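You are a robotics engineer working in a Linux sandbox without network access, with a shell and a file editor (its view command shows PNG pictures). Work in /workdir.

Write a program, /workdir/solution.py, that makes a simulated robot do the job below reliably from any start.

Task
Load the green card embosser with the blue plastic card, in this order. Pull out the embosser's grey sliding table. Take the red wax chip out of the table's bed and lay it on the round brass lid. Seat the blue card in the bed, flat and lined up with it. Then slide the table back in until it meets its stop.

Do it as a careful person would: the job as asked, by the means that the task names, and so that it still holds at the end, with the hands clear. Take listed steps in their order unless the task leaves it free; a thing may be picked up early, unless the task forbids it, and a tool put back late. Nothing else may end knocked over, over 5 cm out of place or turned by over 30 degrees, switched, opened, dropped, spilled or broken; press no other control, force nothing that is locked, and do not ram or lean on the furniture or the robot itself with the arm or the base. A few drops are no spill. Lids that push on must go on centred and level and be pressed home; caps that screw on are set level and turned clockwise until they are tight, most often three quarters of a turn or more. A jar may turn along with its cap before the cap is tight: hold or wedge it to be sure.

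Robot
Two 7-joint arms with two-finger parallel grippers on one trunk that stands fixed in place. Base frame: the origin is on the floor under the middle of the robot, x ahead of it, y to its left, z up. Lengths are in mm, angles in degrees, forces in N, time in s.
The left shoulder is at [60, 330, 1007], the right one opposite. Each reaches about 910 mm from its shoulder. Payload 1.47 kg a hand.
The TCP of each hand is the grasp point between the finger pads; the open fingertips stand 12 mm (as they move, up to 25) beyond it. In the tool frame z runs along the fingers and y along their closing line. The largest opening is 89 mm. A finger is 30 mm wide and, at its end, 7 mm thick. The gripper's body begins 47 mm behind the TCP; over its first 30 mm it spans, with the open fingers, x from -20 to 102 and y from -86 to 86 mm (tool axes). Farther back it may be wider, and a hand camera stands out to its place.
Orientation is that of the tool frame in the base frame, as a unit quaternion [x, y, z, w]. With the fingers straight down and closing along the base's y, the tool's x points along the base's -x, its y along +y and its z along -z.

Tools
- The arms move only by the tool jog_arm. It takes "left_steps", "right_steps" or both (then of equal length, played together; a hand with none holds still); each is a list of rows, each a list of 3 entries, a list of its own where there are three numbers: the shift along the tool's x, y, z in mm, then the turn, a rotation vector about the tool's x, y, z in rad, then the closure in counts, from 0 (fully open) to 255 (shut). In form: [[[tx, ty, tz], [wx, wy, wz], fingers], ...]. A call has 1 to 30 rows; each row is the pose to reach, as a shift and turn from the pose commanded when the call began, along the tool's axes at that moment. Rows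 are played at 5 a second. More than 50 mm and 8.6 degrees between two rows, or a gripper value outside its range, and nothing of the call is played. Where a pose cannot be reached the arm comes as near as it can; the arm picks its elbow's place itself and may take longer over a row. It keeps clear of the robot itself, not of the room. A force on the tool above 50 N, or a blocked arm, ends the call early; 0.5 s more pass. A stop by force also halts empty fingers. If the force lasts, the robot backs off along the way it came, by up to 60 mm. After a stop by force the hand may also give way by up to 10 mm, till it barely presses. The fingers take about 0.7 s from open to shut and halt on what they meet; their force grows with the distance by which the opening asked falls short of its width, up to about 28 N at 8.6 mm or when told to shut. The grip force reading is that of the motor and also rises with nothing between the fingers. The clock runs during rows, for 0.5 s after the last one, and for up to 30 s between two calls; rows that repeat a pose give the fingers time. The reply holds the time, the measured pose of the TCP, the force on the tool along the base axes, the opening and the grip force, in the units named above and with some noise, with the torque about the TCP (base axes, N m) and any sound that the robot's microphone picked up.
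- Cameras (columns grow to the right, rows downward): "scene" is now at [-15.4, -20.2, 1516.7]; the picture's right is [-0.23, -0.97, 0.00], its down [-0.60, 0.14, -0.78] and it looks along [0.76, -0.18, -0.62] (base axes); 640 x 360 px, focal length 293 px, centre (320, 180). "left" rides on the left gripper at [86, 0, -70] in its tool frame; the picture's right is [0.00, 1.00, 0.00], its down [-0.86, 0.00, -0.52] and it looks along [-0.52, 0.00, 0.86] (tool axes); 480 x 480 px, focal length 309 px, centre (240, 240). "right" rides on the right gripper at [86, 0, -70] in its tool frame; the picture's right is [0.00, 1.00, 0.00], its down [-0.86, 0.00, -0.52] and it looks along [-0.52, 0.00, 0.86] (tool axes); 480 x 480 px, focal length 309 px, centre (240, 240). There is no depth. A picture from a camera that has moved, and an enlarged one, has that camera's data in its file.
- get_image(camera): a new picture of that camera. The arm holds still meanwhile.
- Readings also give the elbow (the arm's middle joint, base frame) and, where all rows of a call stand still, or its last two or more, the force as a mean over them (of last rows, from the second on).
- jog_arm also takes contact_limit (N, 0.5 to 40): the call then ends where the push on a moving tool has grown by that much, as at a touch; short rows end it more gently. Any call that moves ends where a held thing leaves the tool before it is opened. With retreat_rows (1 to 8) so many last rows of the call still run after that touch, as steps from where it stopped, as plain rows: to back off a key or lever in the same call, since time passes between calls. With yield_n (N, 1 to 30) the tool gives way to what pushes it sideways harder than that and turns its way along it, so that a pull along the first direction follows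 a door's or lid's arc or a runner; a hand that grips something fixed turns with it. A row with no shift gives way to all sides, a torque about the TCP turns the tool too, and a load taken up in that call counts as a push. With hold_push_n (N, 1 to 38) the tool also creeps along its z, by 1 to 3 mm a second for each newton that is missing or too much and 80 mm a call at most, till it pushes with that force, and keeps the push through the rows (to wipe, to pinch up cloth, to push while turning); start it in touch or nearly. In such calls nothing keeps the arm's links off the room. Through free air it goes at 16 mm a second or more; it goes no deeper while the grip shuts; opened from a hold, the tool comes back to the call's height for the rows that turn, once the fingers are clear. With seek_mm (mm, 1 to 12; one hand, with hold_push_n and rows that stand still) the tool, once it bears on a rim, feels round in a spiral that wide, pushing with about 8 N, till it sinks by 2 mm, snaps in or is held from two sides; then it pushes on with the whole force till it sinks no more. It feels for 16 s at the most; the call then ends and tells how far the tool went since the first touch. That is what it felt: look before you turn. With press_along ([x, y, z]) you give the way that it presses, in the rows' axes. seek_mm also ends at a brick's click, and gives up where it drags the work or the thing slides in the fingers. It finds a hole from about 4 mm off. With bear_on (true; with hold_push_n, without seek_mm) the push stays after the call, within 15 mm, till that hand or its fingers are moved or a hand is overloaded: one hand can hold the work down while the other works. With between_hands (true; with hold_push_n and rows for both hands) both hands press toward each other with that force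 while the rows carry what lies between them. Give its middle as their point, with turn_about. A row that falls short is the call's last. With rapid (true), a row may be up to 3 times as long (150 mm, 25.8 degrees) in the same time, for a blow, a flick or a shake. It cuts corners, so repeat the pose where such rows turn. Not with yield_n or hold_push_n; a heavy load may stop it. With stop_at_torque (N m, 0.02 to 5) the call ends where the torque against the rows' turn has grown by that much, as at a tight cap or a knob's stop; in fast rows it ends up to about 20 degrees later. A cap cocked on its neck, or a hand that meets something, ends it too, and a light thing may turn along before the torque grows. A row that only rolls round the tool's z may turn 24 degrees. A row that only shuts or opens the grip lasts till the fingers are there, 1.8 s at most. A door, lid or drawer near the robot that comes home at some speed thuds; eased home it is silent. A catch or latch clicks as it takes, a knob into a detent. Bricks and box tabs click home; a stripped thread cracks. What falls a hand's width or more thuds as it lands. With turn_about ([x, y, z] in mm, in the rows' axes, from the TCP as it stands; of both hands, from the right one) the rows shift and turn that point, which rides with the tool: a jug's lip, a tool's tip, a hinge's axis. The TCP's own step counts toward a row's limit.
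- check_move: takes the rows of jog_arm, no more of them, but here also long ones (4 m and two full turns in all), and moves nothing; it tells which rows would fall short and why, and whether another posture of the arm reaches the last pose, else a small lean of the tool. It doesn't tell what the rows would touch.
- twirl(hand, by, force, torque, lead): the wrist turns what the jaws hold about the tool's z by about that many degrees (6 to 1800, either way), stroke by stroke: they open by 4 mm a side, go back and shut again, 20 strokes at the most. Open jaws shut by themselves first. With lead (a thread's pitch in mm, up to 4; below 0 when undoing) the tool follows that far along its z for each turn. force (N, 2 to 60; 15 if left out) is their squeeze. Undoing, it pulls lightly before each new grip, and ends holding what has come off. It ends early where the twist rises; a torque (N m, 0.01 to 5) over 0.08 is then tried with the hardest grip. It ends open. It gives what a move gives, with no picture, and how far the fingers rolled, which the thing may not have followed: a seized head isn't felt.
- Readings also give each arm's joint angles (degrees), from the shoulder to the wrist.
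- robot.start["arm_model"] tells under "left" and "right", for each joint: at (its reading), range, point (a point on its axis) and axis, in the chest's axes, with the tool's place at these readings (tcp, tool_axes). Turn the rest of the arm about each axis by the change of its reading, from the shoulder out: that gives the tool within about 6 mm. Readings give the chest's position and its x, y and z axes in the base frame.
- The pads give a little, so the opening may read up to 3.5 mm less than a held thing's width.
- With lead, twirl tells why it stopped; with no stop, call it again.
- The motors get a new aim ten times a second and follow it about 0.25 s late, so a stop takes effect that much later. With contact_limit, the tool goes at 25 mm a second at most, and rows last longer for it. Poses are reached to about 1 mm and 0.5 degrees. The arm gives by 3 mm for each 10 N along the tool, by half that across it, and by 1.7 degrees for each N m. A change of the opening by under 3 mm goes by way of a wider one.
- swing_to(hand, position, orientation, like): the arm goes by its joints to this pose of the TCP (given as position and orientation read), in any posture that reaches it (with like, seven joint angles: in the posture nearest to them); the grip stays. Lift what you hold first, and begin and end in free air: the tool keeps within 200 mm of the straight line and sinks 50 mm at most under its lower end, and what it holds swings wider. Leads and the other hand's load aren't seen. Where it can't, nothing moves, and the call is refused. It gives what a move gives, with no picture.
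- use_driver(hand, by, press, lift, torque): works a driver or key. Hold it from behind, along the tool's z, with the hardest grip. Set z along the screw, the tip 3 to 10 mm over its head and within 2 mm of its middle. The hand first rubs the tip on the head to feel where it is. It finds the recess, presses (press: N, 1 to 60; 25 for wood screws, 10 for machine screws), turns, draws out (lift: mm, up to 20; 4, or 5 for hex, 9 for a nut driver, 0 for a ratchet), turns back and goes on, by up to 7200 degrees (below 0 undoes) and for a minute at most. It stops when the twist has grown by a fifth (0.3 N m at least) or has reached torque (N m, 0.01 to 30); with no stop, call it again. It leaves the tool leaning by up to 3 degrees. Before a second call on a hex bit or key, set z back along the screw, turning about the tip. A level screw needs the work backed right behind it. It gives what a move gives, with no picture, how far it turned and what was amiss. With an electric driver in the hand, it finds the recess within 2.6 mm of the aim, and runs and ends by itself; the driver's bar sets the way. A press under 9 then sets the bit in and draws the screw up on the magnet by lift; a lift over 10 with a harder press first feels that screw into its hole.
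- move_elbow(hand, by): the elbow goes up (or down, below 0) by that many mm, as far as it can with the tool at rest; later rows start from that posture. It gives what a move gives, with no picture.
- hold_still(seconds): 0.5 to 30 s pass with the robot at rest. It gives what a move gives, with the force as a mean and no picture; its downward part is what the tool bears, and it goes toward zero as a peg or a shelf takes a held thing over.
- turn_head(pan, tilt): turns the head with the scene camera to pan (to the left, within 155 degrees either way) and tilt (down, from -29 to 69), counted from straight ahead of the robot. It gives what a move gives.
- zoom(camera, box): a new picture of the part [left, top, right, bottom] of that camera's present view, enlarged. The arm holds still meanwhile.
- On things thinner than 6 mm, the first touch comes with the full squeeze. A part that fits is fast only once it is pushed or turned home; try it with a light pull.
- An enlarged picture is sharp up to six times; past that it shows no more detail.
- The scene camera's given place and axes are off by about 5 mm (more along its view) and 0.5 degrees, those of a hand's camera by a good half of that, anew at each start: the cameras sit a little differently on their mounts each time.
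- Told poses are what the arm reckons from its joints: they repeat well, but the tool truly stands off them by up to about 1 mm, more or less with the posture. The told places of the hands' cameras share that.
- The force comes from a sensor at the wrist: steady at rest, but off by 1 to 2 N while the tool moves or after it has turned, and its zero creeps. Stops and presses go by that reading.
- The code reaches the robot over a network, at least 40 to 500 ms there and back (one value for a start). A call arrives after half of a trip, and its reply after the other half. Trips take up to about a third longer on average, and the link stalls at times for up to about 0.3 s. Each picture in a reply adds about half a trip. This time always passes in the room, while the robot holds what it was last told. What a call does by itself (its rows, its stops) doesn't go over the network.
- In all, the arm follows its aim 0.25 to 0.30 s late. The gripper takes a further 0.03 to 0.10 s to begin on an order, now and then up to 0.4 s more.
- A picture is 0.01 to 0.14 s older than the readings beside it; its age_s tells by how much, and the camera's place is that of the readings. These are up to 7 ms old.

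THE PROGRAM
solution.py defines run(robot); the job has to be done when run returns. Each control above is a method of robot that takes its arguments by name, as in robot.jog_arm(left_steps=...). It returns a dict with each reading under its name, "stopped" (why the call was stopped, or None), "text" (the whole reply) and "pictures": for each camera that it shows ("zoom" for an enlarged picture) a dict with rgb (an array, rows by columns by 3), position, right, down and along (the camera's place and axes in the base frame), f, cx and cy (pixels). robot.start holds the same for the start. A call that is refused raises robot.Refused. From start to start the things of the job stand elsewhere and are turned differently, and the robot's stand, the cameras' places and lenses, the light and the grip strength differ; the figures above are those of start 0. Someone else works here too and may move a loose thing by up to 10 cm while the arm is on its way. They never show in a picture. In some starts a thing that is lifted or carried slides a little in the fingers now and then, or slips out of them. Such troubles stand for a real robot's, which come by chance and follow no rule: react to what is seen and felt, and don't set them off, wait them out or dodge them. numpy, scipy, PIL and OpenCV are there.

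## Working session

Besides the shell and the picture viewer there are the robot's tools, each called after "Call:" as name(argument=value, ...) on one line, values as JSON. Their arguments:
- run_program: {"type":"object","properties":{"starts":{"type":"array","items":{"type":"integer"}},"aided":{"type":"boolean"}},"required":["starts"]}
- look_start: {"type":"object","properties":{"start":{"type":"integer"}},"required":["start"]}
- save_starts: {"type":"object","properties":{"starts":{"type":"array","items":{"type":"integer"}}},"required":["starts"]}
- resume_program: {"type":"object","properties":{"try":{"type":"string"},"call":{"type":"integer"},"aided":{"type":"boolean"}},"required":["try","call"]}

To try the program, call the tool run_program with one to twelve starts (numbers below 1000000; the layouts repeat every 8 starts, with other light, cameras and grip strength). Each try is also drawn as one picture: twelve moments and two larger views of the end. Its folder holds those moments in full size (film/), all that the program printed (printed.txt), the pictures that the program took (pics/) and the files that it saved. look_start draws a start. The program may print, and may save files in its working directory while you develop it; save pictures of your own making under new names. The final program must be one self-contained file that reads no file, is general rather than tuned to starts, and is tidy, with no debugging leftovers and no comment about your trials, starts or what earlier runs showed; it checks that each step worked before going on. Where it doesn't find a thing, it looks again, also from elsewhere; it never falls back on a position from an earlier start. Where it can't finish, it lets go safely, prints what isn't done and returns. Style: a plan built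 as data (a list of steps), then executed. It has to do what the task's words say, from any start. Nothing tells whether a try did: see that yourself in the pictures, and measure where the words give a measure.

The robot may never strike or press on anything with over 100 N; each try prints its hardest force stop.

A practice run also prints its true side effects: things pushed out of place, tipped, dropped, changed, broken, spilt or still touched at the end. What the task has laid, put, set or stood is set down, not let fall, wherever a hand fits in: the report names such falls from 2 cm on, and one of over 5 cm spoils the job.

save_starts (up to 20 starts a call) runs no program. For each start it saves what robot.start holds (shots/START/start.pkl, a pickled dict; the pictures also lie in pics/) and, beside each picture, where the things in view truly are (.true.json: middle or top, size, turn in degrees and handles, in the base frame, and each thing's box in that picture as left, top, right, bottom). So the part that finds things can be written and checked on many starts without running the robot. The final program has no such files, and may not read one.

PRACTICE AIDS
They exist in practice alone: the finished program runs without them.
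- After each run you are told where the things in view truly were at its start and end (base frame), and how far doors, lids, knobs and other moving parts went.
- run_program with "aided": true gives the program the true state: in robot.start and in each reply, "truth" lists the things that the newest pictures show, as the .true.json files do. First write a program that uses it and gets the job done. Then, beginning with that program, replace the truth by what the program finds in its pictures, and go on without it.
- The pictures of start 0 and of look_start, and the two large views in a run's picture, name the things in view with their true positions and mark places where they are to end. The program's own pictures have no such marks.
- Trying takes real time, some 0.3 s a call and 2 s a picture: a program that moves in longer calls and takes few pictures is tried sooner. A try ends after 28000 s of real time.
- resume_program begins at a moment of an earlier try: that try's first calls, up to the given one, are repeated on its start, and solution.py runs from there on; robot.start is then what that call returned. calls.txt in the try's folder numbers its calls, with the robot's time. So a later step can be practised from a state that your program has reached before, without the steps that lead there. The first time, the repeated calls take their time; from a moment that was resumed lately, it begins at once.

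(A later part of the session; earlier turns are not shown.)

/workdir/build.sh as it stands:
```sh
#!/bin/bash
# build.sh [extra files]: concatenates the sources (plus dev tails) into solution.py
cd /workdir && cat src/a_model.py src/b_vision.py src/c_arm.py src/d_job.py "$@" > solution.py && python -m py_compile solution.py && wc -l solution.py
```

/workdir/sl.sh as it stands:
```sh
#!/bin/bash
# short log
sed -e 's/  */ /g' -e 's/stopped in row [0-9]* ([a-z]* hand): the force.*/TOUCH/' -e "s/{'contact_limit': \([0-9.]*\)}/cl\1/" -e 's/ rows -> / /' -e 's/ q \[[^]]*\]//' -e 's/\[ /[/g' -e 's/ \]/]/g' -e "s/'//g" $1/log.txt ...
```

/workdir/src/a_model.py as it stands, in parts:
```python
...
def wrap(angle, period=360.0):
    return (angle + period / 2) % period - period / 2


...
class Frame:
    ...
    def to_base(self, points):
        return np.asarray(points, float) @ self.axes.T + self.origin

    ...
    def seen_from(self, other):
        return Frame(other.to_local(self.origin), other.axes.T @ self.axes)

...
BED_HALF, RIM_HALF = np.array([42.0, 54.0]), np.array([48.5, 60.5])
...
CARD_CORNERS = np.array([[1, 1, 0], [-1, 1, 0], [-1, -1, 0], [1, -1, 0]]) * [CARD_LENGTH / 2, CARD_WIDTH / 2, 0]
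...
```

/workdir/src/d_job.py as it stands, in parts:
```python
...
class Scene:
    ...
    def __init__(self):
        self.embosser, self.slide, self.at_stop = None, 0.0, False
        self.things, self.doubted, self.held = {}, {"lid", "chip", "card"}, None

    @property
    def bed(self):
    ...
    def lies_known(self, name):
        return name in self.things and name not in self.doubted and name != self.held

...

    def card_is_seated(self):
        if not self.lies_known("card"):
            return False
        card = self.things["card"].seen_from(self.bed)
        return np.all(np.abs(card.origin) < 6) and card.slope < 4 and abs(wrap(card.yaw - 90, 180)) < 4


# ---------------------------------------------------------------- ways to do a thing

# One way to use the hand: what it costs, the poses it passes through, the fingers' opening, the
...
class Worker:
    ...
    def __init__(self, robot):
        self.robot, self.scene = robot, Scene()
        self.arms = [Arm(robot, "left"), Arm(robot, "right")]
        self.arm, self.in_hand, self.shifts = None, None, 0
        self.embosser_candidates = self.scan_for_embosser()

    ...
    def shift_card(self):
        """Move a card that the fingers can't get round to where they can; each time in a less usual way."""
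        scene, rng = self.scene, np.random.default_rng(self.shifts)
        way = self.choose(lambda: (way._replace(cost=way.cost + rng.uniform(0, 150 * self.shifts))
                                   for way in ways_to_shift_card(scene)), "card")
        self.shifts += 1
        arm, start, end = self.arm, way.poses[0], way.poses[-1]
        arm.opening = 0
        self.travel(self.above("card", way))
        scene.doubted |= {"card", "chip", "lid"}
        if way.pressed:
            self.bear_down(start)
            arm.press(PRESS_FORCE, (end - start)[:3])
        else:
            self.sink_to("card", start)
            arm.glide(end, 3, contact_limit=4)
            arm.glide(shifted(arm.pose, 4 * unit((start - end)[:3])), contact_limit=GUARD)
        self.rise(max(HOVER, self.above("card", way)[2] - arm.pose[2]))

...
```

Call:
run_program(starts=[16,11,13], aided=true)

```text
start 16: the program ran to its end; ended at 226 s after 87 calls; force stops 0; side effects: none; picture: runs/014_start16/film.png
truly, at the start (base frame, mm): card embosser table middle [815.0, 170.0, 917.0], slid to 0.0 (shut 0.0, open 95.0); dye chip middle [820.0, 170.0, 930.0], turned 0.0 degrees; brass lid middle [660.0, 20.0, 905.0], turned 0.0 degrees; prepaid gift card middle [710.0, -80.0, 924.0], turned 0.0 degrees; card embosser bed top [820.0, 170.0, 924.0], turned -90.0 degrees
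truly, at the end (base frame, mm): card embosser table middle [815.0, 170.0, 917.0], slid to -0.0 (shut 0.0, open 95.0); dye chip middle [661.0, 20.0, 917.0], turned 0.0 degrees; brass lid middle [660.0, 20.0, 905.0], turned 0.0 degrees; prepaid gift card middle [819.0, 169.0, 924.0], turned -90.0 degrees; card embosser bed top [820.0, 170.0, 924.0], turned -90.0 degrees; blank gift card middle [670.0, 410.0, 900.0], turned -86.0 degrees; jar labeller crank middle [736.0, -428.0, 978.0], turned to 0.0 degrees (shut 0.0, open 360.0); jar labeller chuck middle [770.0, -300.0, 957.0], turned to 0.0 degrees (shut 0.0, open 360.0); blank gift card middle [760.0, 410.0, 900.0], turned -86.0 degrees
truly, parts that move: card embosser table slides from 0 (shut) to 95 (open) mm: 0 at the start, 0 to 95 on the way, -0 at the end; jar labeller crank turns from 0 (shut) to 360 (open) degrees: 0 at the start, 0 to 0 on the way, 0 at the end; jar labeller chuck turns from 0 (shut) to 360 (open) degrees: 0 at the start, 0 to 0 on the way, 0 at the end; card embosser ram slides from 0 (shut) to 35 (open) mm: 0 at the start, 0 to 0 on the way, 0 at the end; card embosser lever turns from 0 (shut) to 60 (open) degrees: -0 at the start, -0 to -0 on the way, -0 at the end; card cupboard drawer slides from 0 (shut) to 234 (open) mm: 0 at the start, 0 to 0 on the way, 0 at the end; foil press power switch turns from -22 (shut) to 22 (open) degrees: -22 at the start, -22 to -22 on the way, -22 at the end; jar labeller wheel turns from 0 (shut) to 360 (open) degrees: -0 at the start, -0 to -0 on the way, -0 at the end
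Done: the chip lies on the lid, the card is seated and the table is at its stop.

start 11: the program ran to its end; ended at 206 s after 93 calls; force stops 0; side effects: none; picture: runs/014_start11/film.png
truly, at the start (base frame, mm): card embosser table middle [865.0, 20.0, 917.0], slid to 0.0 (shut 0.0, open 95.0); dye chip middle [870.0, 20.0, 930.0], turned 0.0 degrees; brass lid middle [710.0, -130.0, 905.0], turned 0.0 degrees; prepaid gift card middle [760.0, -230.0, 924.0], turned 0.0 degrees; card embosser bed top [870.0, 20.0, 924.0], turned -90.0 degrees; blank gift card middle [720.0, 260.0, 900.0], turned -86.0 degrees
truly, at the end (base frame, mm): card embosser table middle [865.0, 20.0, 917.0], slid to -0.0 (shut 0.0, open 95.0); dye chip middle [710.0, -128.0, 917.0], turned 1.0 degrees; brass lid middle [710.0, -130.0, 905.0], turned 0.0 degrees; prepaid gift card middle [871.0, 21.0, 924.0], turned 90.0 degrees; card embosser bed top [870.0, 20.0, 924.0], turned -90.0 degrees; blank gift card middle [720.0, 260.0, 900.0], turned -86.0 degrees
truly, parts that move: card embosser table slides from 0 (shut) to 95 (open) mm: 0 at the start, 0 to 95 on the way, -0 at the end; card embosser ram slides from 0 (shut) to 35 (open) mm: 0 at the start, 0 to 0 on the way, 0 at the end; card embosser lever turns from 0 (shut) to 60 (open) degrees: -0 at the start, -0 to -0 on the way, -0 at the end; card cupboard drawer slides from 0 (shut) to 234 (open) mm: 0 at the start, 0 to 0 on the way, 0 at the end; foil press power switch turns from -22 (shut) to 22 (open) degrees: -22 at the start, -22 to -22 on the way, -22 at the end; jar labeller chuck turns from 0 (shut) to 360 (open) degrees: 0 at the start, 0 to 0 on the way, 0 at the end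; jar labeller wheel turns from 0 (shut) to 360 (open) degrees: -0 at the start, -0 to -0 on the way, -0 at the end; jar labeller roller slides from 0 (shut) to 30 (open) mm: 0 at the start, 0 to 0 on the way, 0 at the end
Done: the chip lies on the lid, the card is seated and the table is at its stop.

start 13: the program ran to its end; ended at 228 s after 102 calls; force stops 0; side effects: none; picture: runs/014_start13/film.png
truly, at the start (base frame, mm): card embosser table middle [765.0, 120.0, 917.0], slid to 0.0 (shut 0.0, open 95.0); dye chip middle [770.0, 120.0, 930.0], turned 0.0 degrees; brass lid middle [610.0, -30.0, 905.0], turned 0.0 degrees; prepaid gift card middle [660.0, -130.0, 924.0], turned 0.0 degrees; card embosser bed top [770.0, 120.0, 924.0], turned -90.0 degrees; card embosser lever middle [769.0, 78.0, 1154.0], turned to -0.0 degrees (shut 0.0, open 60.0)
truly, at the end (base frame, mm): card embosser table middle [765.0, 120.0, 917.0], slid to 0.2 (shut 0.0, open 95.0); dye chip middle [611.0, -30.0, 917.0], turned 15.0 degrees; brass lid middle [610.0, -30.0, 905.0], turned 0.0 degrees; prepaid gift card middle [769.0, 122.0, 924.0], turned -90.0 degrees; card embosser bed top [770.0, 120.0, 924.0], turned -90.0 degrees; blank gift card middle [620.0, 360.0, 900.0], turned -86.0 degrees; jar labeller crank middle [686.0, -478.0, 978.0], turned to 0.0 degrees (shut 0.0, open 360.0); jar labeller chuck middle [720.0, -350.0, 957.0], turned to 0.0 degrees (shut 0.0, open 360.0); blank gift card middle [710.0, 360.0, 900.0], turned -86.0 degrees; foil press power switch middle [716.0, 508.0, 936.0], turned to -22.0 degrees (shut -22.0, open 22.0); foil press lever middle [749.0, 598.0, 1154.0], turned to -0.0 degrees (shut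 0.0, open 60.0); jar labeller wheel middle [795.0, -350.0, 1000.0], turned to -0.0 degrees (shut 0.0, open 360.0); cork stopper middle [660.0, -130.0, 912.0], turned 0.0 degrees
truly, parts that move: card embosser table slides from 0 (shut) to 95 (open) mm: 0 at the start, 0 to 95 on the way, 0.2 at the end; card embosser lever turns from 0 (shut) to 60 (open) degrees: -0 at the start, -0 to -0 on the way, -0 at the end; foil press lever turns from 0 (shut) to 60 (open) degrees: -0 at the start, -0 to -0 on the way, -0 at the end; jar labeller crank turns from 0 (shut) to 360 (open) degrees: 0 at the start, 0 to 0 on the way, 0 at the end; jar labeller chuck turns from 0 (shut) to 360 (open) degrees: 0 at the start, 0 to 0 on the way, 0 at the end; jar labeller wheel turns from 0 (shut) to 360 (open) degrees: -0 at the start, -0 to -0 on the way, -0 at the end; jar labeller fork slides from 0 (shut) to 8 (open) mm: -0 at the start, -0 to -0 on the way, -0 at the end; foil press power switch turns from -22 (shut) to 22 (open) degrees: -22 at the start, -22 to -22 on the way, -22 at the end
lay the chip on the lid: the chip is no longer between the fingers
Done: the chip lies on the lid, the card is seated and the table is at its stop.
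```

```bash
cd /workdir && ./sl.sh runs/014_start13 190 | sed -n '1,150p'
```

```text
== find the embosser
1 l 28 [409.9 369.4 1167.2 0.1 25. -0.] w 88.8 F [-0.1, -0.2, -0.1] t 6.2 
2 r 28 [409.8 -370. 1166.5 0.1 25. -0.] w 88.8 F [0.4, 0.0, -0.9] t 12.6 
3 turn_head {pan: 0, tilt: 38}
6 zoom {camera: scene, box: [210, 133, 356, 215]}
 fit_embosser [763.4 116.1 937.3 -0.2 11.8 83.1] cpu 0.3
8 zoom {camera: scene, box: [156, 120, 408, 262]}
 sight lid [602.3 -32.2 924.3 0. 0.] TRUE ([610.0, -30.0, 905.0], 0.0, 0)
 sight card [651.3 -132.3 937.3 179.9 0.4] TRUE ([660.0, -130.0, 924.0], 0.0, 0)
== pull the table out
 best_way (left, 0.0, 26.0, False, [[676.4 116.4 955.4 -90.2 0. 32.], [581.4 116.8 955.4 -90.2 0. 32.]]) cpu 0.0
 best_way (left, 0.0, 89.0, False, [[614.6 116.6 1070.5 -0.2 36. 0.]]) cpu 0.0
 route ([0. 0. 0.], [0. 0. 0.]) cpu 0.1
9 l 10 [613.8 118.1 1071.2 -0.5 35.9 -0.1] w 88.8 F [-0.5, 0.1, 0.4] t 19.9 
10 l 1 [615. 115.9 1070.3 -0. 36.4 -0.1] w 88.8 F [0.2, 0.1, 0.1] t 21.6 cl12.0 
11 l 3 [615.1 116. 1070.2 0.1 36.4 -0.1] w 88.8 F [0.3, 0.1, 0.0] t 22.9 
 find_mount [1.5 0.4 1.4 -0. 0. 0.] cpu 0.2
 fit_embosser [770.1 121.3 924.9 0.1 0.2 97.9] cpu 0.3
 best_way (left, 0.0, 89.0, False, [[625.5 121.2 1068. 0.1 36. 0.]]) cpu 0.0
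 route ([0. 0. 0.], [0. 0. 0.]) cpu 0.0
13 l 1 [625.3 119.7 1067.7 -0. 35.9 0.4] w 88.8 F [0.3, 0.1, 0.0] t 24.7 
14 l 1 [625.6 122.2 1067.7 -0. 35.7 -0.1] w 88.8 F [0.0, 0.0, 0.1] t 25.6 cl12.0 
15 l 3 [625.5 122. 1067.6 -0. 35.9 -0.1] w 88.8 F [0.1, -0.1, 0.0] t 27.0 
 fit_embosser [769.9 121.2 924.9 0. 0.3 99.] cpu 0.3
 best_way (left, 0.0, 26.0, False, [[682.6 121.2 942.9 -90. 0. 32.], [587.9 121.2 942.9 -90. 0. 32.]]) cpu 0.0
 route ([0. 0. 0.], [0. 0. 0.]) cpu 0.0
17 l 12 [639.4 121.5 1027.5 -49.4 16.3 17.4] w 88.8 F [0.2, -0.1, -0.1] t 30.8 
18 l 10 [650.5 121.5 994.5 -89.6 -0.1 32.] w 88.8 F [-0.1, 0.3, 0.0] t 33.6 cl12.0 
19 l 3 [650.8 121.6 993.9 -89.5 -0. 32.] w 25.5 F [0.1, 0.1, 0.2] t 35.5 
20 l 2 [672.3 121. 960.3 -90. -0.1 31.9] w 25.5 F [-0.2, 0.2, 0.0] t 37.9 cl12.0 
21 l 7 [682.6 120.9 943.4 -90. -0.1 31.9] w 25.5 F [0.3, -0.2, 0.0] t 40.0 cl6 
22 l 3 [682.6 120.9 943.8 -89.9 -0.1 31.9] w 12.0 F [-0.1, 0.1, 0.5] t 41.5 
23 l 23 [593.4 120.9 943.3 -90. 0.1 32.1] w 12.0 F [1.0, -2.6, 0.0] t 46.9 cl20 
24 l 30 [587.9 121.2 943.4 -89.9 0.1 32.1] w 12.0 F [0.6, -0.8, 0.5] t 53.3 cl8 TOUCH
25 l 3 [587.9 121.5 943.2 -89.9 0.1 32.1] w 25.5 F [-0.3, 0.3, 0.2] t 54.8 
26 l 2 [566. 121.7 976.4 -89.9 0.1 32.1] w 25.5 F [0.0, -0.5, -0.2] t 57.1 cl12.0 
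 best_way (left, 0.0, 89.0, False, [[621.2 121.2 1058. 0. 36. 0.]]) cpu 0.0
 route ([0. 0. 0.], [0. 0. 0.]) cpu 0.0
27 l 14 [601.4 121.3 1028.3 -32.8 22.9 11.7] w 25.5 F [-0.3, -0.1, -0.2] t 60.8 cl12.0 
28 l 8 [621.5 120.8 1058.5 -0.1 36. 0.1] w 25.5 F [-0.4, 0.1, 0.0] t 63.1 
29 l 3 [621.3 120.9 1058.6 -0.3 36. 0.2] w 88.8 F [-0.1, 0.3, 0.0] t 64.9 
 fit_embosser [769.7 121.6 925. -0. 95.1 100.] cpu 0.3
 sight lid [610.2 -26.9 912. 0. 0.] TRUE ([610.0, -30.0, 905.0], 0.0, 0)
 sight chip [674.5 121.2 931. -0.1 0.6] TRUE ([675.0, 120.0, 930.0], 0.0, 0)
== find the lid, the chip and the card
 best_way (left, 0.0, 89.0, False, [[602.5 -132.2 1070.4 -0. 36. 0.]]) cpu 0.0
 route ([0. 0. 0.], [0. 0. 0.]) cpu 0.0
31 l 8 [602.4 -132.7 1070.5 -0.1 35.9 0.1] w 88.8 F [-0.3, 0.0, -0.4] t 68.6 
32 l 3 [602.5 -132.2 1070.9 -0.1 35.9 0.] w 88.8 F [-0.3, 0.1, 0.3] t 69.9 
 sight card [660. -128.8 925.2 -179.9 0.3] TRUE ([660.0, -130.0, 924.0], 0.0, 0)
== take the chip
 best_way (left, -4.9, 40.0, False, [[672. 119.5 955.6 34.4 32. 0.], [609.8 -27.2 966.1 34.4 32. 0.]]) cpu 0.0
 route ([0. 0. 0.], [0. 0. 0.]) cpu 0.1
34 l 4 [634.2 -15.7 1025.9 16.2 34.3 -0.3] w 39.6 F [-0.6, 0.0, 0.1] t 72.1 
35 l 5 [672.6 119.7 976.3 34.1 32.1 0.4] w 39.6 F [-0.1, 0.0, 0.0] t 78.8 cl12.0 
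 drift (chip, [0.4 -0.9 -0.], ([675.0, 120.0, 930.0], 0.0, 0)) cpu 0.3
37 l 1 [672.6 118.6 975.4 34.7 31.8 -0.1] w 39.6 F [-0.1, 0.1, 0.1] t 80.3 cl12.0 
38 l 7 [673.1 118.8 955.2 34.6 31.9 0.] w 39.6 F [0.2, 0.2, 0.0] t 82.5 cl4 
39 l 3 [673.1 118.7 955.5 34.6 31.9 0.] w 17.9 F [0.0, 0.2, 0.2] t 84.2 
40 l 3 [672.8 118.8 966.5 34.7 31.8 -0.1] w 17.9 F [-0.2, -0.3, -0.3] t 85.6 cl12.0 
== lay the chip on the lid
 best_way (left, 0.0, 28.0, False, [[608.8 -29.3 943.1 34.7 31.8 -0.1]]) cpu 0.0
 route ([0. 0. 0.], [0. 0. 0.]) cpu 0.0
41 l 5 [655.5 80.3 965.5 34.7 31.9 0.] w 9.7 F [0.2, 0.2, -0.3] t 88.3 cl12.0 stopped in row 2 (left hand): the held thing left the tool; th 
!! lay the chip on the lid: the chip is no longer between the fingers
== back off
42 l 1 [655.7 80.1 965.7 34.7 31.9 0.] w 9.7 F [0.1, 0.1, 0.1] t 89.2 cl12.0 
== find the lid, the chip and the card
 best_way (left, 0.0, 89.0, False, [[561.4 -26.8 1045.1 -0. 36. 0.]]) cpu 0.0
 route ([0. 0. 0.], [0. 0. 0.]) cpu 0.0
43 l 4 [583.5 -1.4 1027.2 8.3 34.9 0.] w 9.7 F [-0.2, 0.2, -0.3] t 95.0 cl12.0 
44 l 2 [561.3 -26.7 1044.9 -0.3 36.3 0.1] w 9.7 F [0.0, 0.1, 0.1] t 96.3 
45 l 3 [561.3 -26.6 1044.9 -0.4 36.1 -0.] w 88.8 F [0.1, 0.4, 0.0] t 98.3 
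 sight lid [610.3 -30. 912. 0. 0.] TRUE ([610.0, -30.0, 905.0], 0.0, 0)
 sight chip [668.4 94.4 930.3 15.3 0.4] TRUE ([669.0, 94.0, 930.0], 16.0, 0)
== take the chip
 best_way (left, -5.4, 40.0, False, [[665.4 95.5 954.9 -19.2 32. 0.], [609.8 -29.9 966.1 -19.2 32. 0.]]) cpu 0.0
 route ([0. 0. 0.], [0. 0. 0.]) cpu 0.0
47 l 2 [583.8 0.2 1029.3 -4.3 35.2 0.] w 39.6 F [0.0, -0.3, 0.0] t 100.6 
48 l 4 [666.1 94.9 975.2 -19.1 32.1 -0.4] w 39.6 F [-0.1, 0.4, 0.4] t 106.8 cl12.0 
 drift (chip, [0.6 0. 0.], ([669.0, 94.0, 930.0], 16.0, 0)) cpu 0.2
50 l 1 [665.8 95.8 974.1 -19.2 31.9 0.2] w 39.6 F [0.1, -0.2, -0.2] t 108.4 cl12.0 
51 l 7 [666.3 95.4 954.9 -19.2 31.9 0.2] w 39.6 F [-0.5, -0.1, 0.0] t 110.6 cl4 
52 l 3 [666.2 95.5 955.2 -19.1 31.9 0.2] w 18.4 F [-0.3, 0.2, 0.9] t 112.3 
53 l 3 [666.5 95.4 966.1 -19.2 31.9 0.2] w 18.4 F [-0.2, 0.3, -0.3] t 113.6 cl12.0 
== lay the chip on the lid
 best_way (left, 0.0, 28.0, False, [[608.2 -29.1 943.1 -19.2 31.9 0.2]]) cpu 0.0
 route ([0. 0. 0.], [0. 0. 0.]) cpu 0.0
54 l 4 [606.9 -28.7 966.2 -19.2 31.9 0.2] w 18.4 F [0.1, 0.2, -0.1] t 119.9 cl12.0 
55 l 1 [609. -28.5 966.3 -19.1 31.9 0.2] w 18.4 F [0.1, -0.1, -0.1] t 120.9 cl12.0 
 sight lid [610.3 -29.5 912. 0. 0.] TRUE ([610.0, -30.0, 905.0], 0.0, 0)
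57 l 19 [608.5 -29.2 942.1 -19.1 31.9 0.2] w 18.4 F [-0.1, 0.0, 0.6] t 125.8 cl3 TOUCH
58 l 1 [608.6 -29.2 942.1 -19.1 31.9 0.2] w 18.4 F [-0.2, 0.0, 0.2] t 126.7 cl12.0 
59 l 3 [608.6 -29.2 942.1 -19.1 31.9 0.2] w 30.4 F [0.1, 0.1, 0.1] t 128.2 
60 l 6 [609.2 -29.2 964. -19.1 31.9 0.2] w 30.4 F [0.1, 0.0, 0.0] t 130.2 cl12.0 
 best_way (left, 0.0, 89.0, False, [[561.5 -30. 1045.1 -0. 36. 0.]]) cpu 0.0
 route ([0. 0. 0.], [0. 0. 0.]) cpu 0.0
61 l 3 [570.9 -28.8 1027.8 -3.9 35.2 0.2] w 30.4 F [-0.1, 0.1, 0.0] t 133.9 cl12.0 
62 l 1 [560.5 -30.8 1046.6 -0.4 36.1 -0.] w 30.4 F [-0.2, 0.0, -0.1] t 135.0 
63 l 1 [562.3 -29.4 1043.8 0.3 36.1 0.] w 30.4 F [-0.4, -0.3, 0.1] t 136.0 cl12.0 
64 l 3 [562.2 -29.7 1044.7 0.3 36.1 0.] w 88.8 F [-0.2, -0.5, 0.0] t 138.1 
 sight lid [610.3 -30.1 912. 0. 0.] TRUE ([610.0, -30.0, 905.0], 0.0, 0)
 sight chip [611.4 -29.6 917.9 15.3 0.5] TRUE ([611.0, -30.0, 917.0], 15.0, 0)
== take the card
 best_way (left, 7.0, 66.0, False, [[658.3 -128.9 944.8 0.1 38. 0.2], [674.7 123.5 961.5 -90. 38.3 0.]]) cpu 1.3
 route ([0. 0. 0.], [0. 0. 0.]) cpu 0.1
66 l 1 [578.5 -47.9 1029.2 0.1 36.1 0.1] w 66.0 F [0.2, -0.6, 0.2] t 141.4 
67 l 4 [659. -128.4 961.2 0.3 37.9 0.1] w 66.0 F [0.3, 0.0, 0.0] t 147.5 cl12.0 
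68 l 1 [658.5 -128.8 960.1 0. 38.3 0.1] w 66.0 F [0.1, 0.2, 0.1] t 148.6 cl12.0 
 drift (card, [0.1 -0.7 -0.], ([660.0, -130.0, 924.0], 0.0, 0)) cpu 0.0
70 l 1 [658.6 -129.8 959.9 -0.1 38.3 0.] w 66.0 F [0.0, 0.1, 0.0] t 149.9 cl12.0 
71 l 6 [657.9 -130. 944.7 0. 38.3 0.1] w 66.0 F [0.0, -0.3, -0.1] t 151.9 cl4 
72 l 3 [658.1 -129.8 945. 0. 37.8 0.1] w 54.1 F [-0.1, -0.5, 0.2] t 153.9 
73 l 5 [657.9 -129.7 963.7 -0.1 37.8 0.] w 54.1 F [-0.1, 0.2, 0.0] t 155.7 cl12.0 
== seat the card in the bed
 measure_held_card ([-11.2 -0. 17.6], [659.8 -129.7 942.9], [-179.9 -0.2 -0.1], TRUE, ([660.0, -130.0, 943.0], 0.0, 0)) cpu 0.1
 best_way (left, 5.8, 60.0, False, [[674.8 123.7 961.6 -90.2 37.9 -0.2]]) cpu 0.0
 route ([0. 0. 0.], [-30. 0. 0.]) cpu 0.2
75 l 13 [644.2 122.9 962.1 -90.2 37.7 0.2] w 54.1 F [-0.1, 0.3, -0.2] t 167.2 cl12.0 
76 l 1 [675.6 123.9 961.3 -90.1 37.7 -0.4] w 54.1 F [-0.1, 0.1, -0.3] t 169.1 cl12.0 
 measure_held_card ([-10.8 -0.1 17.4], [675.6 121.8 941.], [90.1 0.7 -0.4], TRUE, ([675.0, 121.0, 941.0], -90.0, 1)) cpu 0.1
 best_way (left, 6.4, 60.0, False, [[674.5 124. 961.7 -90.2 38.1 0.3]]) cpu 0.0
 route ([0. 0. 0.], [0. 0. 0.]) cpu 0.0
78 l 1 [674.2 124.5 961.7 -90.1 38.5 0.4] w 54.1 F [0.4, 0.1, -0.1] t 170.6 cl12.0 
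79 l 11 [674.3 124.7 951.3 -90.2 38.5 0.3] w 54.1 F [-0.1, -0.5, 0.6] t 173.5 cl3 TOUCH
80 l 1 [674.3 124.7 951.4 -90.1 38.5 0.4] w 54.1 F [0.0, 0.0, 0.3] t 174.5 cl12.0 
81 l 3 [674.3 124.7 952.2 -90.1 38.5 0.4] w 60.0 F [0.3, 0.2, 0.1] t 176.0 
82 l 3 [674.2 124.2 959.8 -90.1 38.5 0.4] w 60.0 F [-0.2, 0.3, 0.4] t 177.3 cl12.0 
 best_way (left, 0.0, 89.0, False, [[621. 121.8 1058.1 -0. 36. 0.]]) cpu 0.0
 route ([0. 0. 0.], [0. 0. 0.]) cpu 0.0
83 l 9 [637. 123.2 1028. -28.1 36.6 0.1] w 60.0 F [0.1, -0.2, 0.2] t 181.4 cl12.0 
84 l 4 [621.7 121.6 1058.1 0.3 36. 0.] w 60.0 F [0.0, 0.2, 0.1] t 183.1 
85 l 3 [621.8 121.4 1058.1 0.1 36. 0.1] w 88.8 F [-0.1, 0.1, 0.0] t 184.6 
 fit_embosser [769.8 121.6 924.5 -0.1 95.1 100.] cpu 0.3
 sight chip [612.1 -26.1 920.7 159.3 89.7] TRUE ([611.0, -30.0, 917.0], 15.0, 0)
 sight card [673.8 123.3 925.8 89.9 0.7] TRUE ([674.0, 122.0, 924.0], -90.0, 0)
== slide the table in to its stop
 best_way (left, 0.0, 26.0, False, [[587.7 121.8 942.6 -90.1 0. 32.], [682.7 121.7 942.6 -90.1 0. 32.]]) cpu 0.0
 route ([0. 0. 0.], [0. 0. 0.]) cpu 0.0
87 l 11 [588.1 121.2 1026.1 -45.1 18. 16.1] w 88.8 F [0.3, 0.0, 0.0] t 188.6 
88 l 11 [556.1 121.4 993.6 -90. -0.2 32.] w 88.8 F [0.0, 0.1, -0.1] t 191.6 cl12.0 
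89 l 3 [556.2 121.5 993.5 -90. -0.2 32.] w 25.5 F [-0.1, 0.4, 0.1] t 193.3 
90 l 2 [577.3 121.5 959.7 -90. -0.2 32.] w 25.5 F [-0.1, -0.6, 0.2] t 195.7 cl12.0 
91 l 7 [588.1 121.7 942. -89.8 0.4 32.] w 25.5 F [0.3, 0.0, -0.1] t 197.8 cl6 
92 l 3 [588.3 121.7 942.5 -89.8 0.3 32.1] w 12.0 F [1.7, 0.1, 1.7] t 199.3 
93 l 23 [677.2 121.7 942.5 -89.9 0. 32.] w 12.0 F [-1.2, 0.7, 3.1] t 204.7 cl20 
94 l 30 [683.3 121.6 942.7 -89.8 0.3 31.9] w 12.0 F [-0.2, 0.2, 0.8] t 211.3 cl8 TOUCH
95 l 3 [683.2 121.8 941.8 -89.8 0.3 31.9] w 26.5 F [0.2, 0.1, 0.2] t 212.8 
96 l 2 [662.5 121.4 975.5 -89.9 0.2 32.] w 26.5 F [-0.1, -0.3, 0.1] t 215.1 cl12.0 
 best_way (left, 0.0, 89.0, False, [[621. 121.8 1057.7 -0.1 36. 0.]]) cpu 0.0
```

```bash
cd /workdir && python - <<'E'
p='src/d_job.py'; s=open(p).read()
s=s.replace("""        self.things, self.doubted, self.held = {}, {"lid", "chip", "card"}, None
""","""        self.things, self.doubted, self.held = {}, {"lid", "chip", "card"}, None
        self.card_shifts = 0
""")
s=s.replace("""    def card_is_seated(self):
        if not self.lies_known("card"):
            return False
        card = self.things["card"].seen_from(self.bed)
        return np.all(np.abs(card.origin) < 6) and card.slope < 4 and abs(wrap(card.yaw - 90, 180)) < 4
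""","""    def card_is_seated(self):
        \"\"\"Flat, in line and within the rim; also on the bed's middle, unless it can't be moved there.\"\"\"
        if not self.lies_known("card"):
            return False
        card = self.things["card"].seen_from(self.bed)
        inside = np.all(np.abs(card.to_base(CARD_CORNERS)) < [*BED_HALF + 0.7, 7])
        centred = np.all(np.abs(card.origin) < 6) or self.card_shifts >= 3
        return inside and centred and card.slope < 4 and abs(wrap(card.yaw - 90, 180)) < 4
""")
s=s.replace("self.arm, self.in_hand, self.shifts = None, None, 0","self.arm, self.in_hand = None, None")
s=s.replace("np.random.default_rng(self.shifts)","np.random.default_rng(self.scene.card_shifts)").replace("150 * self.shifts","150 * scene.card_shifts").replace("self.shifts += 1","scene.card_shifts += 1")
open(p,'w').write(s)
E
python mktest.py 17:card:0.15:-4 20:card:0.4:-12 21:card:0.65:-20 22:card:0.87:-26 && ./build.sh src/z_dev.py src/z_test.py
```

```text
1502 solution.py
```

Call:
run_program(starts=[17,20,21,22], aided=true)

```text
start 17: the program ran to its end; ended at 229 s after 107 calls; force stops 0; side effects: none; picture: runs/015_start17/film.png
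truly, at the start (base frame, mm): card embosser table middle [765.0, 120.0, 917.0], slid to 0.0 (shut 0.0, open 95.0); dye chip middle [770.0, 120.0, 930.0], turned 0.0 degrees; brass lid middle [610.0, -30.0, 905.0], turned 0.0 degrees; prepaid gift card middle [660.0, -130.0, 924.0], turned 0.0 degrees; card embosser bed top [770.0, 120.0, 924.0], turned -90.0 degrees; blank gift card middle [620.0, 360.0, 900.0], turned -86.0 degrees; card embosser lever middle [769.0, 78.0, 1154.0], turned to -0.0 degrees (shut 0.0, open 60.0)
truly, at the end (base frame, mm): card embosser table middle [765.0, 120.0, 917.0], slid to 0.0 (shut 0.0, open 95.0); dye chip middle [611.0, -29.0, 917.0], turned 1.0 degrees; brass lid middle [610.0, -30.0, 905.0], turned 0.0 degrees; prepaid gift card middle [769.0, 119.0, 924.0], turned 90.0 degrees; card embosser bed top [770.0, 120.0, 924.0], turned -90.0 degrees; blank gift card middle [620.0, 360.0, 900.0], turned -86.0 degrees; jar labeller crank middle [686.0, -478.0, 978.0], turned to 0.0 degrees (shut 0.0, open 360.0); jar labeller chuck middle [720.0, -350.0, 957.0], turned to 0.0 degrees (shut 0.0, open 360.0); blank gift card middle [710.0, 360.0, 900.0], turned -86.0 degrees; foil press power switch middle [716.0, 508.0, 936.0], turned to -22.0 degrees (shut -22.0, open 22.0); foil press lever middle [749.0, 598.0, 1154.0], turned to -0.0 degrees (shut 0.0, open 60.0); jar labeller wheel middle [795.0, -350.0, 1000.0], turned to -0.0 degrees (shut 0.0, open 360.0); cork stopper middle [660.0, -130.0, 912.0], turned 0.0 degrees
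truly, parts that move: card embosser table slides from 0 (shut) to 95 (open) mm: 0 at the start, 0 to 95 on the way, 0 at the end; card embosser lever turns from 0 (shut) to 60 (open) degrees: -0 at the start, -0 to -0 on the way, -0 at the end; foil press lever turns from 0 (shut) to 60 (open) degrees: -0 at the start, -0 to -0 on the way, -0 at the end; jar labeller crank turns from 0 (shut) to 360 (open) degrees: 0 at the start, 0 to 0 on the way, 0 at the end; jar labeller chuck turns from 0 (shut) to 360 (open) degrees: 0 at the start, 0 to 0 on the way, 0 at the end; jar labeller wheel turns from 0 (shut) to 360 (open) degrees: -0 at the start, -0 to -0 on the way, -0 at the end; jar labeller fork slides from 0 (shut) to 8 (open) mm: -0 at the start, -0 to -0 on the way, -0 at the end; foil press power switch turns from -22 (shut) to 22 (open) degrees: -22 at the start, -22 to -22 on the way, -22 at the end
seat the card in the bed: the card is no longer between the fingers
Done: the chip lies on the lid, the card is seated and the table is at its stop.

start 20: the program ran to its end; ended at 344 s after 150 calls; force stops 0; side effects: none; picture: runs/015_start20/film.png
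truly, at the start (base frame, mm): card embosser table middle [765.0, 120.0, 917.0], slid to 0.0 (shut 0.0, open 95.0); dye chip middle [770.0, 120.0, 930.0], turned 0.0 degrees; brass lid middle [610.0, -30.0, 905.0], turned 0.0 degrees; prepaid gift card middle [660.0, -130.0, 924.0], turned 0.0 degrees; card embosser bed top [770.0, 120.0, 924.0], turned -90.0 degrees; cork stopper middle [660.0, -130.0, 912.0], turned 0.0 degrees; card embosser lever middle [769.0, 78.0, 1154.0], turned to -0.0 degrees (shut 0.0, open 60.0)
truly, at the end (base frame, mm): card embosser table middle [765.0, 120.0, 917.0], slid to 0.2 (shut 0.0, open 95.0); dye chip middle [609.0, -30.0, 917.0], turned 0.0 degrees; brass lid middle [610.0, -30.0, 905.0], turned 0.0 degrees; prepaid gift card middle [768.0, 119.0, 924.0], turned -90.0 degrees; card embosser bed top [770.0, 120.0, 924.0], turned -90.0 degrees; blank gift card middle [620.0, 360.0, 900.0], turned -86.0 degrees; jar labeller crank middle [686.0, -478.0, 978.0], turned to 0.0 degrees (shut 0.0, open 360.0); jar labeller chuck middle [720.0, -350.0, 957.0], turned to 0.0 degrees (shut 0.0, open 360.0); blank gift card middle [710.0, 360.0, 900.0], turned -86.0 degrees; foil press power switch middle [716.0, 508.0, 936.0], turned to -22.0 degrees (shut -22.0, open 22.0); foil press lever middle [749.0, 598.0, 1154.0], turned to -0.0 degrees (shut 0.0, open 60.0); jar labeller wheel middle [795.0, -350.0, 1000.0], turned to -0.0 degrees (shut 0.0, open 360.0); cork stopper middle [660.0, -130.0, 912.0], turned 0.0 degrees
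truly, parts that move: card embosser table slides from 0 (shut) to 95 (open) mm: 0 at the start, 0 to 95 on the way, 0.2 at the end; card embosser lever turns from 0 (shut) to 60 (open) degrees: -0 at the start, -0 to -0 on the way, -0 at the end; foil press power switch turns from -22 (shut) to 22 (open) degrees: -22 at the start, -22 to -22 on the way, -22 at the end; foil press lever turns from 0 (shut) to 60 (open) degrees: -0 at the start, -0 to -0 on the way, -0 at the end; jar labeller crank turns from 0 (shut) to 360 (open) degrees: 0 at the start, 0 to 0 on the way, 0 at the end; jar labeller chuck turns from 0 (shut) to 360 (open) degrees: 0 at the start, 0 to 0 on the way, 0 at the end; jar labeller wheel turns from 0 (shut) to 360 (open) degrees: -0 at the start, -0 to -0 on the way, -0 at the end; card embosser ram slides from 0 (shut) to 35 (open) mm: 0 at the start, 0 to 0 on the way, 0 at the end
seat the card in the bed: the card is no longer between the fingers
seat the card in the bed: the card is no longer between the fingers
seat the card in the bed: stopped in row 5 (left hand): the held thing left the tool; the commanded pose is now the measured one
seat the card in the bed: the card is no longer between the fingers
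Done: the chip lies on the lid, the card is seated and the table is at its stop.

start 21: the program ran to its end; ended at 237 s after 104 calls; force stops 0; side effects: none; picture: runs/015_start21/film.png
truly, at the start (base frame, mm): card embosser table middle [765.0, 120.0, 917.0], slid to 0.0 (shut 0.0, open 95.0); dye chip middle [770.0, 120.0, 930.0], turned 0.0 degrees; brass lid middle [610.0, -30.0, 905.0], turned 0.0 degrees; prepaid gift card middle [660.0, -130.0, 924.0], turned 0.0 degrees; card embosser bed top [770.0, 120.0, 924.0], turned -90.0 degrees; card embosser lever middle [769.0, 78.0, 1154.0], turned to -0.0 degrees (shut 0.0, open 60.0); blank gift card middle [620.0, 360.0, 900.0], turned -86.0 degrees
truly, at the end (base frame, mm): card embosser table middle [765.0, 120.0, 917.0], slid to 0.0 (shut 0.0, open 95.0); dye chip middle [610.0, -29.0, 917.0], turned 0.0 degrees; brass lid middle [609.0, -31.0, 905.0], turned 0.0 degrees; prepaid gift card middle [770.0, 121.0, 924.0], turned -90.0 degrees; card embosser bed top [770.0, 120.0, 924.0], turned -90.0 degrees; blank gift card middle [620.0, 360.0, 900.0], turned -86.0 degrees; jar labeller crank middle [686.0, -478.0, 978.0], turned to 0.0 degrees (shut 0.0, open 360.0); jar labeller chuck middle [720.0, -350.0, 957.0], turned to 0.0 degrees (shut 0.0, open 360.0); blank gift card middle [710.0, 360.0, 900.0], turned -86.0 degrees; foil press power switch middle [716.0, 508.0, 936.0], turned to -22.0 degrees (shut -22.0, open 22.0); foil press lever middle [749.0, 598.0, 1154.0], turned to -0.0 degrees (shut 0.0, open 60.0); jar labeller wheel middle [795.0, -350.0, 1000.0], turned to -0.0 degrees (shut 0.0, open 360.0); cork stopper middle [660.0, -130.0, 912.0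], turned 0.0 degrees
truly, parts that move: card embosser table slides from 0 (shut) to 95 (open) mm: 0 at the start, 0 to 95 on the way, 0 at the end; card embosser lever turns from 0 (shut) to 60 (open) degrees: -0 at the start, -0 to -0 on the way, -0 at the end; foil press power switch turns from -22 (shut) to 22 (open) degrees: -22 at the start, -22 to -22 on the way, -22 at the end; foil press lever turns from 0 (shut) to 60 (open) degrees: -0 at the start, -0 to -0 on the way, -0 at the end; jar labeller crank turns from 0 (shut) to 360 (open) degrees: 0 at the start, 0 to 0 on the way, 0 at the end; jar labeller chuck turns from 0 (shut) to 360 (open) degrees: 0 at the start, 0 to 0 on the way, 0 at the end; jar labeller wheel turns from 0 (shut) to 360 (open) degrees: -0 at the start, -0 to -0 on the way, -0 at the end; card embosser ram slides from 0 (shut) to 35 (open) mm: 0 at the start, 0 to 0 on the way, 0 at the end
seat the card in the bed: the card is no longer between the fingers
Done: the chip lies on the lid, the card is seated and the table is at its stop.

start 22: the program ran to its end; ended at 219 s after 99 calls; force stops 0; side effects: none; picture: runs/015_start22/film.png
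truly, at the start (base frame, mm): card embosser table middle [765.0, 120.0, 917.0], slid to 0.0 (shut 0.0, open 95.0); dye chip middle [770.0, 120.0, 930.0], turned 0.0 degrees; brass lid middle [610.0, -30.0, 905.0], turned 0.0 degrees; prepaid gift card middle [660.0, -130.0, 924.0], turned 0.0 degrees; card embosser bed top [770.0, 120.0, 924.0], turned -90.0 degrees; cork stopper middle [660.0, -130.0, 912.0], turned 0.0 degrees; blank gift card middle [620.0, 360.0, 900.0], turned -86.0 degrees; card embosser lever middle [769.0, 78.0, 1154.0], turned to -0.0 degrees (shut 0.0, open 60.0)
truly, at the end (base frame, mm): card embosser table middle [765.0, 120.0, 917.0], slid to -0.0 (shut 0.0, open 95.0); dye chip middle [611.0, -28.0, 917.0], turned 0.0 degrees; brass lid middle [610.0, -30.0, 905.0], turned 0.0 degrees; prepaid gift card middle [770.0, 119.0, 924.0], turned -90.0 degrees; card embosser bed top [770.0, 120.0, 924.0], turned -90.0 degrees; blank gift card middle [620.0, 360.0, 900.0], turned -86.0 degrees; jar labeller crank middle [686.0, -478.0, 978.0], turned to 0.0 degrees (shut 0.0, open 360.0); jar labeller chuck middle [720.0, -350.0, 957.0], turned to 0.0 degrees (shut 0.0, open 360.0); blank gift card middle [710.0, 360.0, 900.0], turned -86.0 degrees; foil press power switch middle [716.0, 508.0, 936.0], turned to -22.0 degrees (shut -22.0, open 22.0); foil press lever middle [749.0, 598.0, 1154.0], turned to -0.0 degrees (shut 0.0, open 60.0); jar labeller wheel middle [795.0, -350.0, 1000.0], turned to -0.0 degrees (shut 0.0, open 360.0); cork stopper middle [660.0, -130.0, 912.0], turned 0.0 degrees
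truly, parts that move: card embosser table slides from 0 (shut) to 95 (open) mm: 0 at the start, 0 to 95 on the way, -0 at the end; card embosser lever turns from 0 (shut) to 60 (open) degrees: -0 at the start, -0 to -0 on the way, -0 at the end; foil press lever turns from 0 (shut) to 60 (open) degrees: -0 at the start, -0 to -0 on the way, -0 at the end; jar labeller crank turns from 0 (shut) to 360 (open) degrees: 0 at the start, 0 to 0 on the way, 0 at the end; jar labeller chuck turns from 0 (shut) to 360 (open) degrees: 0 at the start, 0 to 0 on the way, 0 at the end; jar labeller wheel turns from 0 (shut) to 360 (open) degrees: -0 at the start, -0 to -0 on the way, -0 at the end; foil press power switch turns from -22 (shut) to 22 (open) degrees: -22 at the start, -22 to -22 on the way, -22 at the end; card embosser ram slides from 0 (shut) to 35 (open) mm: 0 at the start, 0 to 0 on the way, 0 at the end
seat the card in the bed: the card is no longer between the fingers
Done: the chip lies on the lid, the card is seated and the table is at its stop.
```

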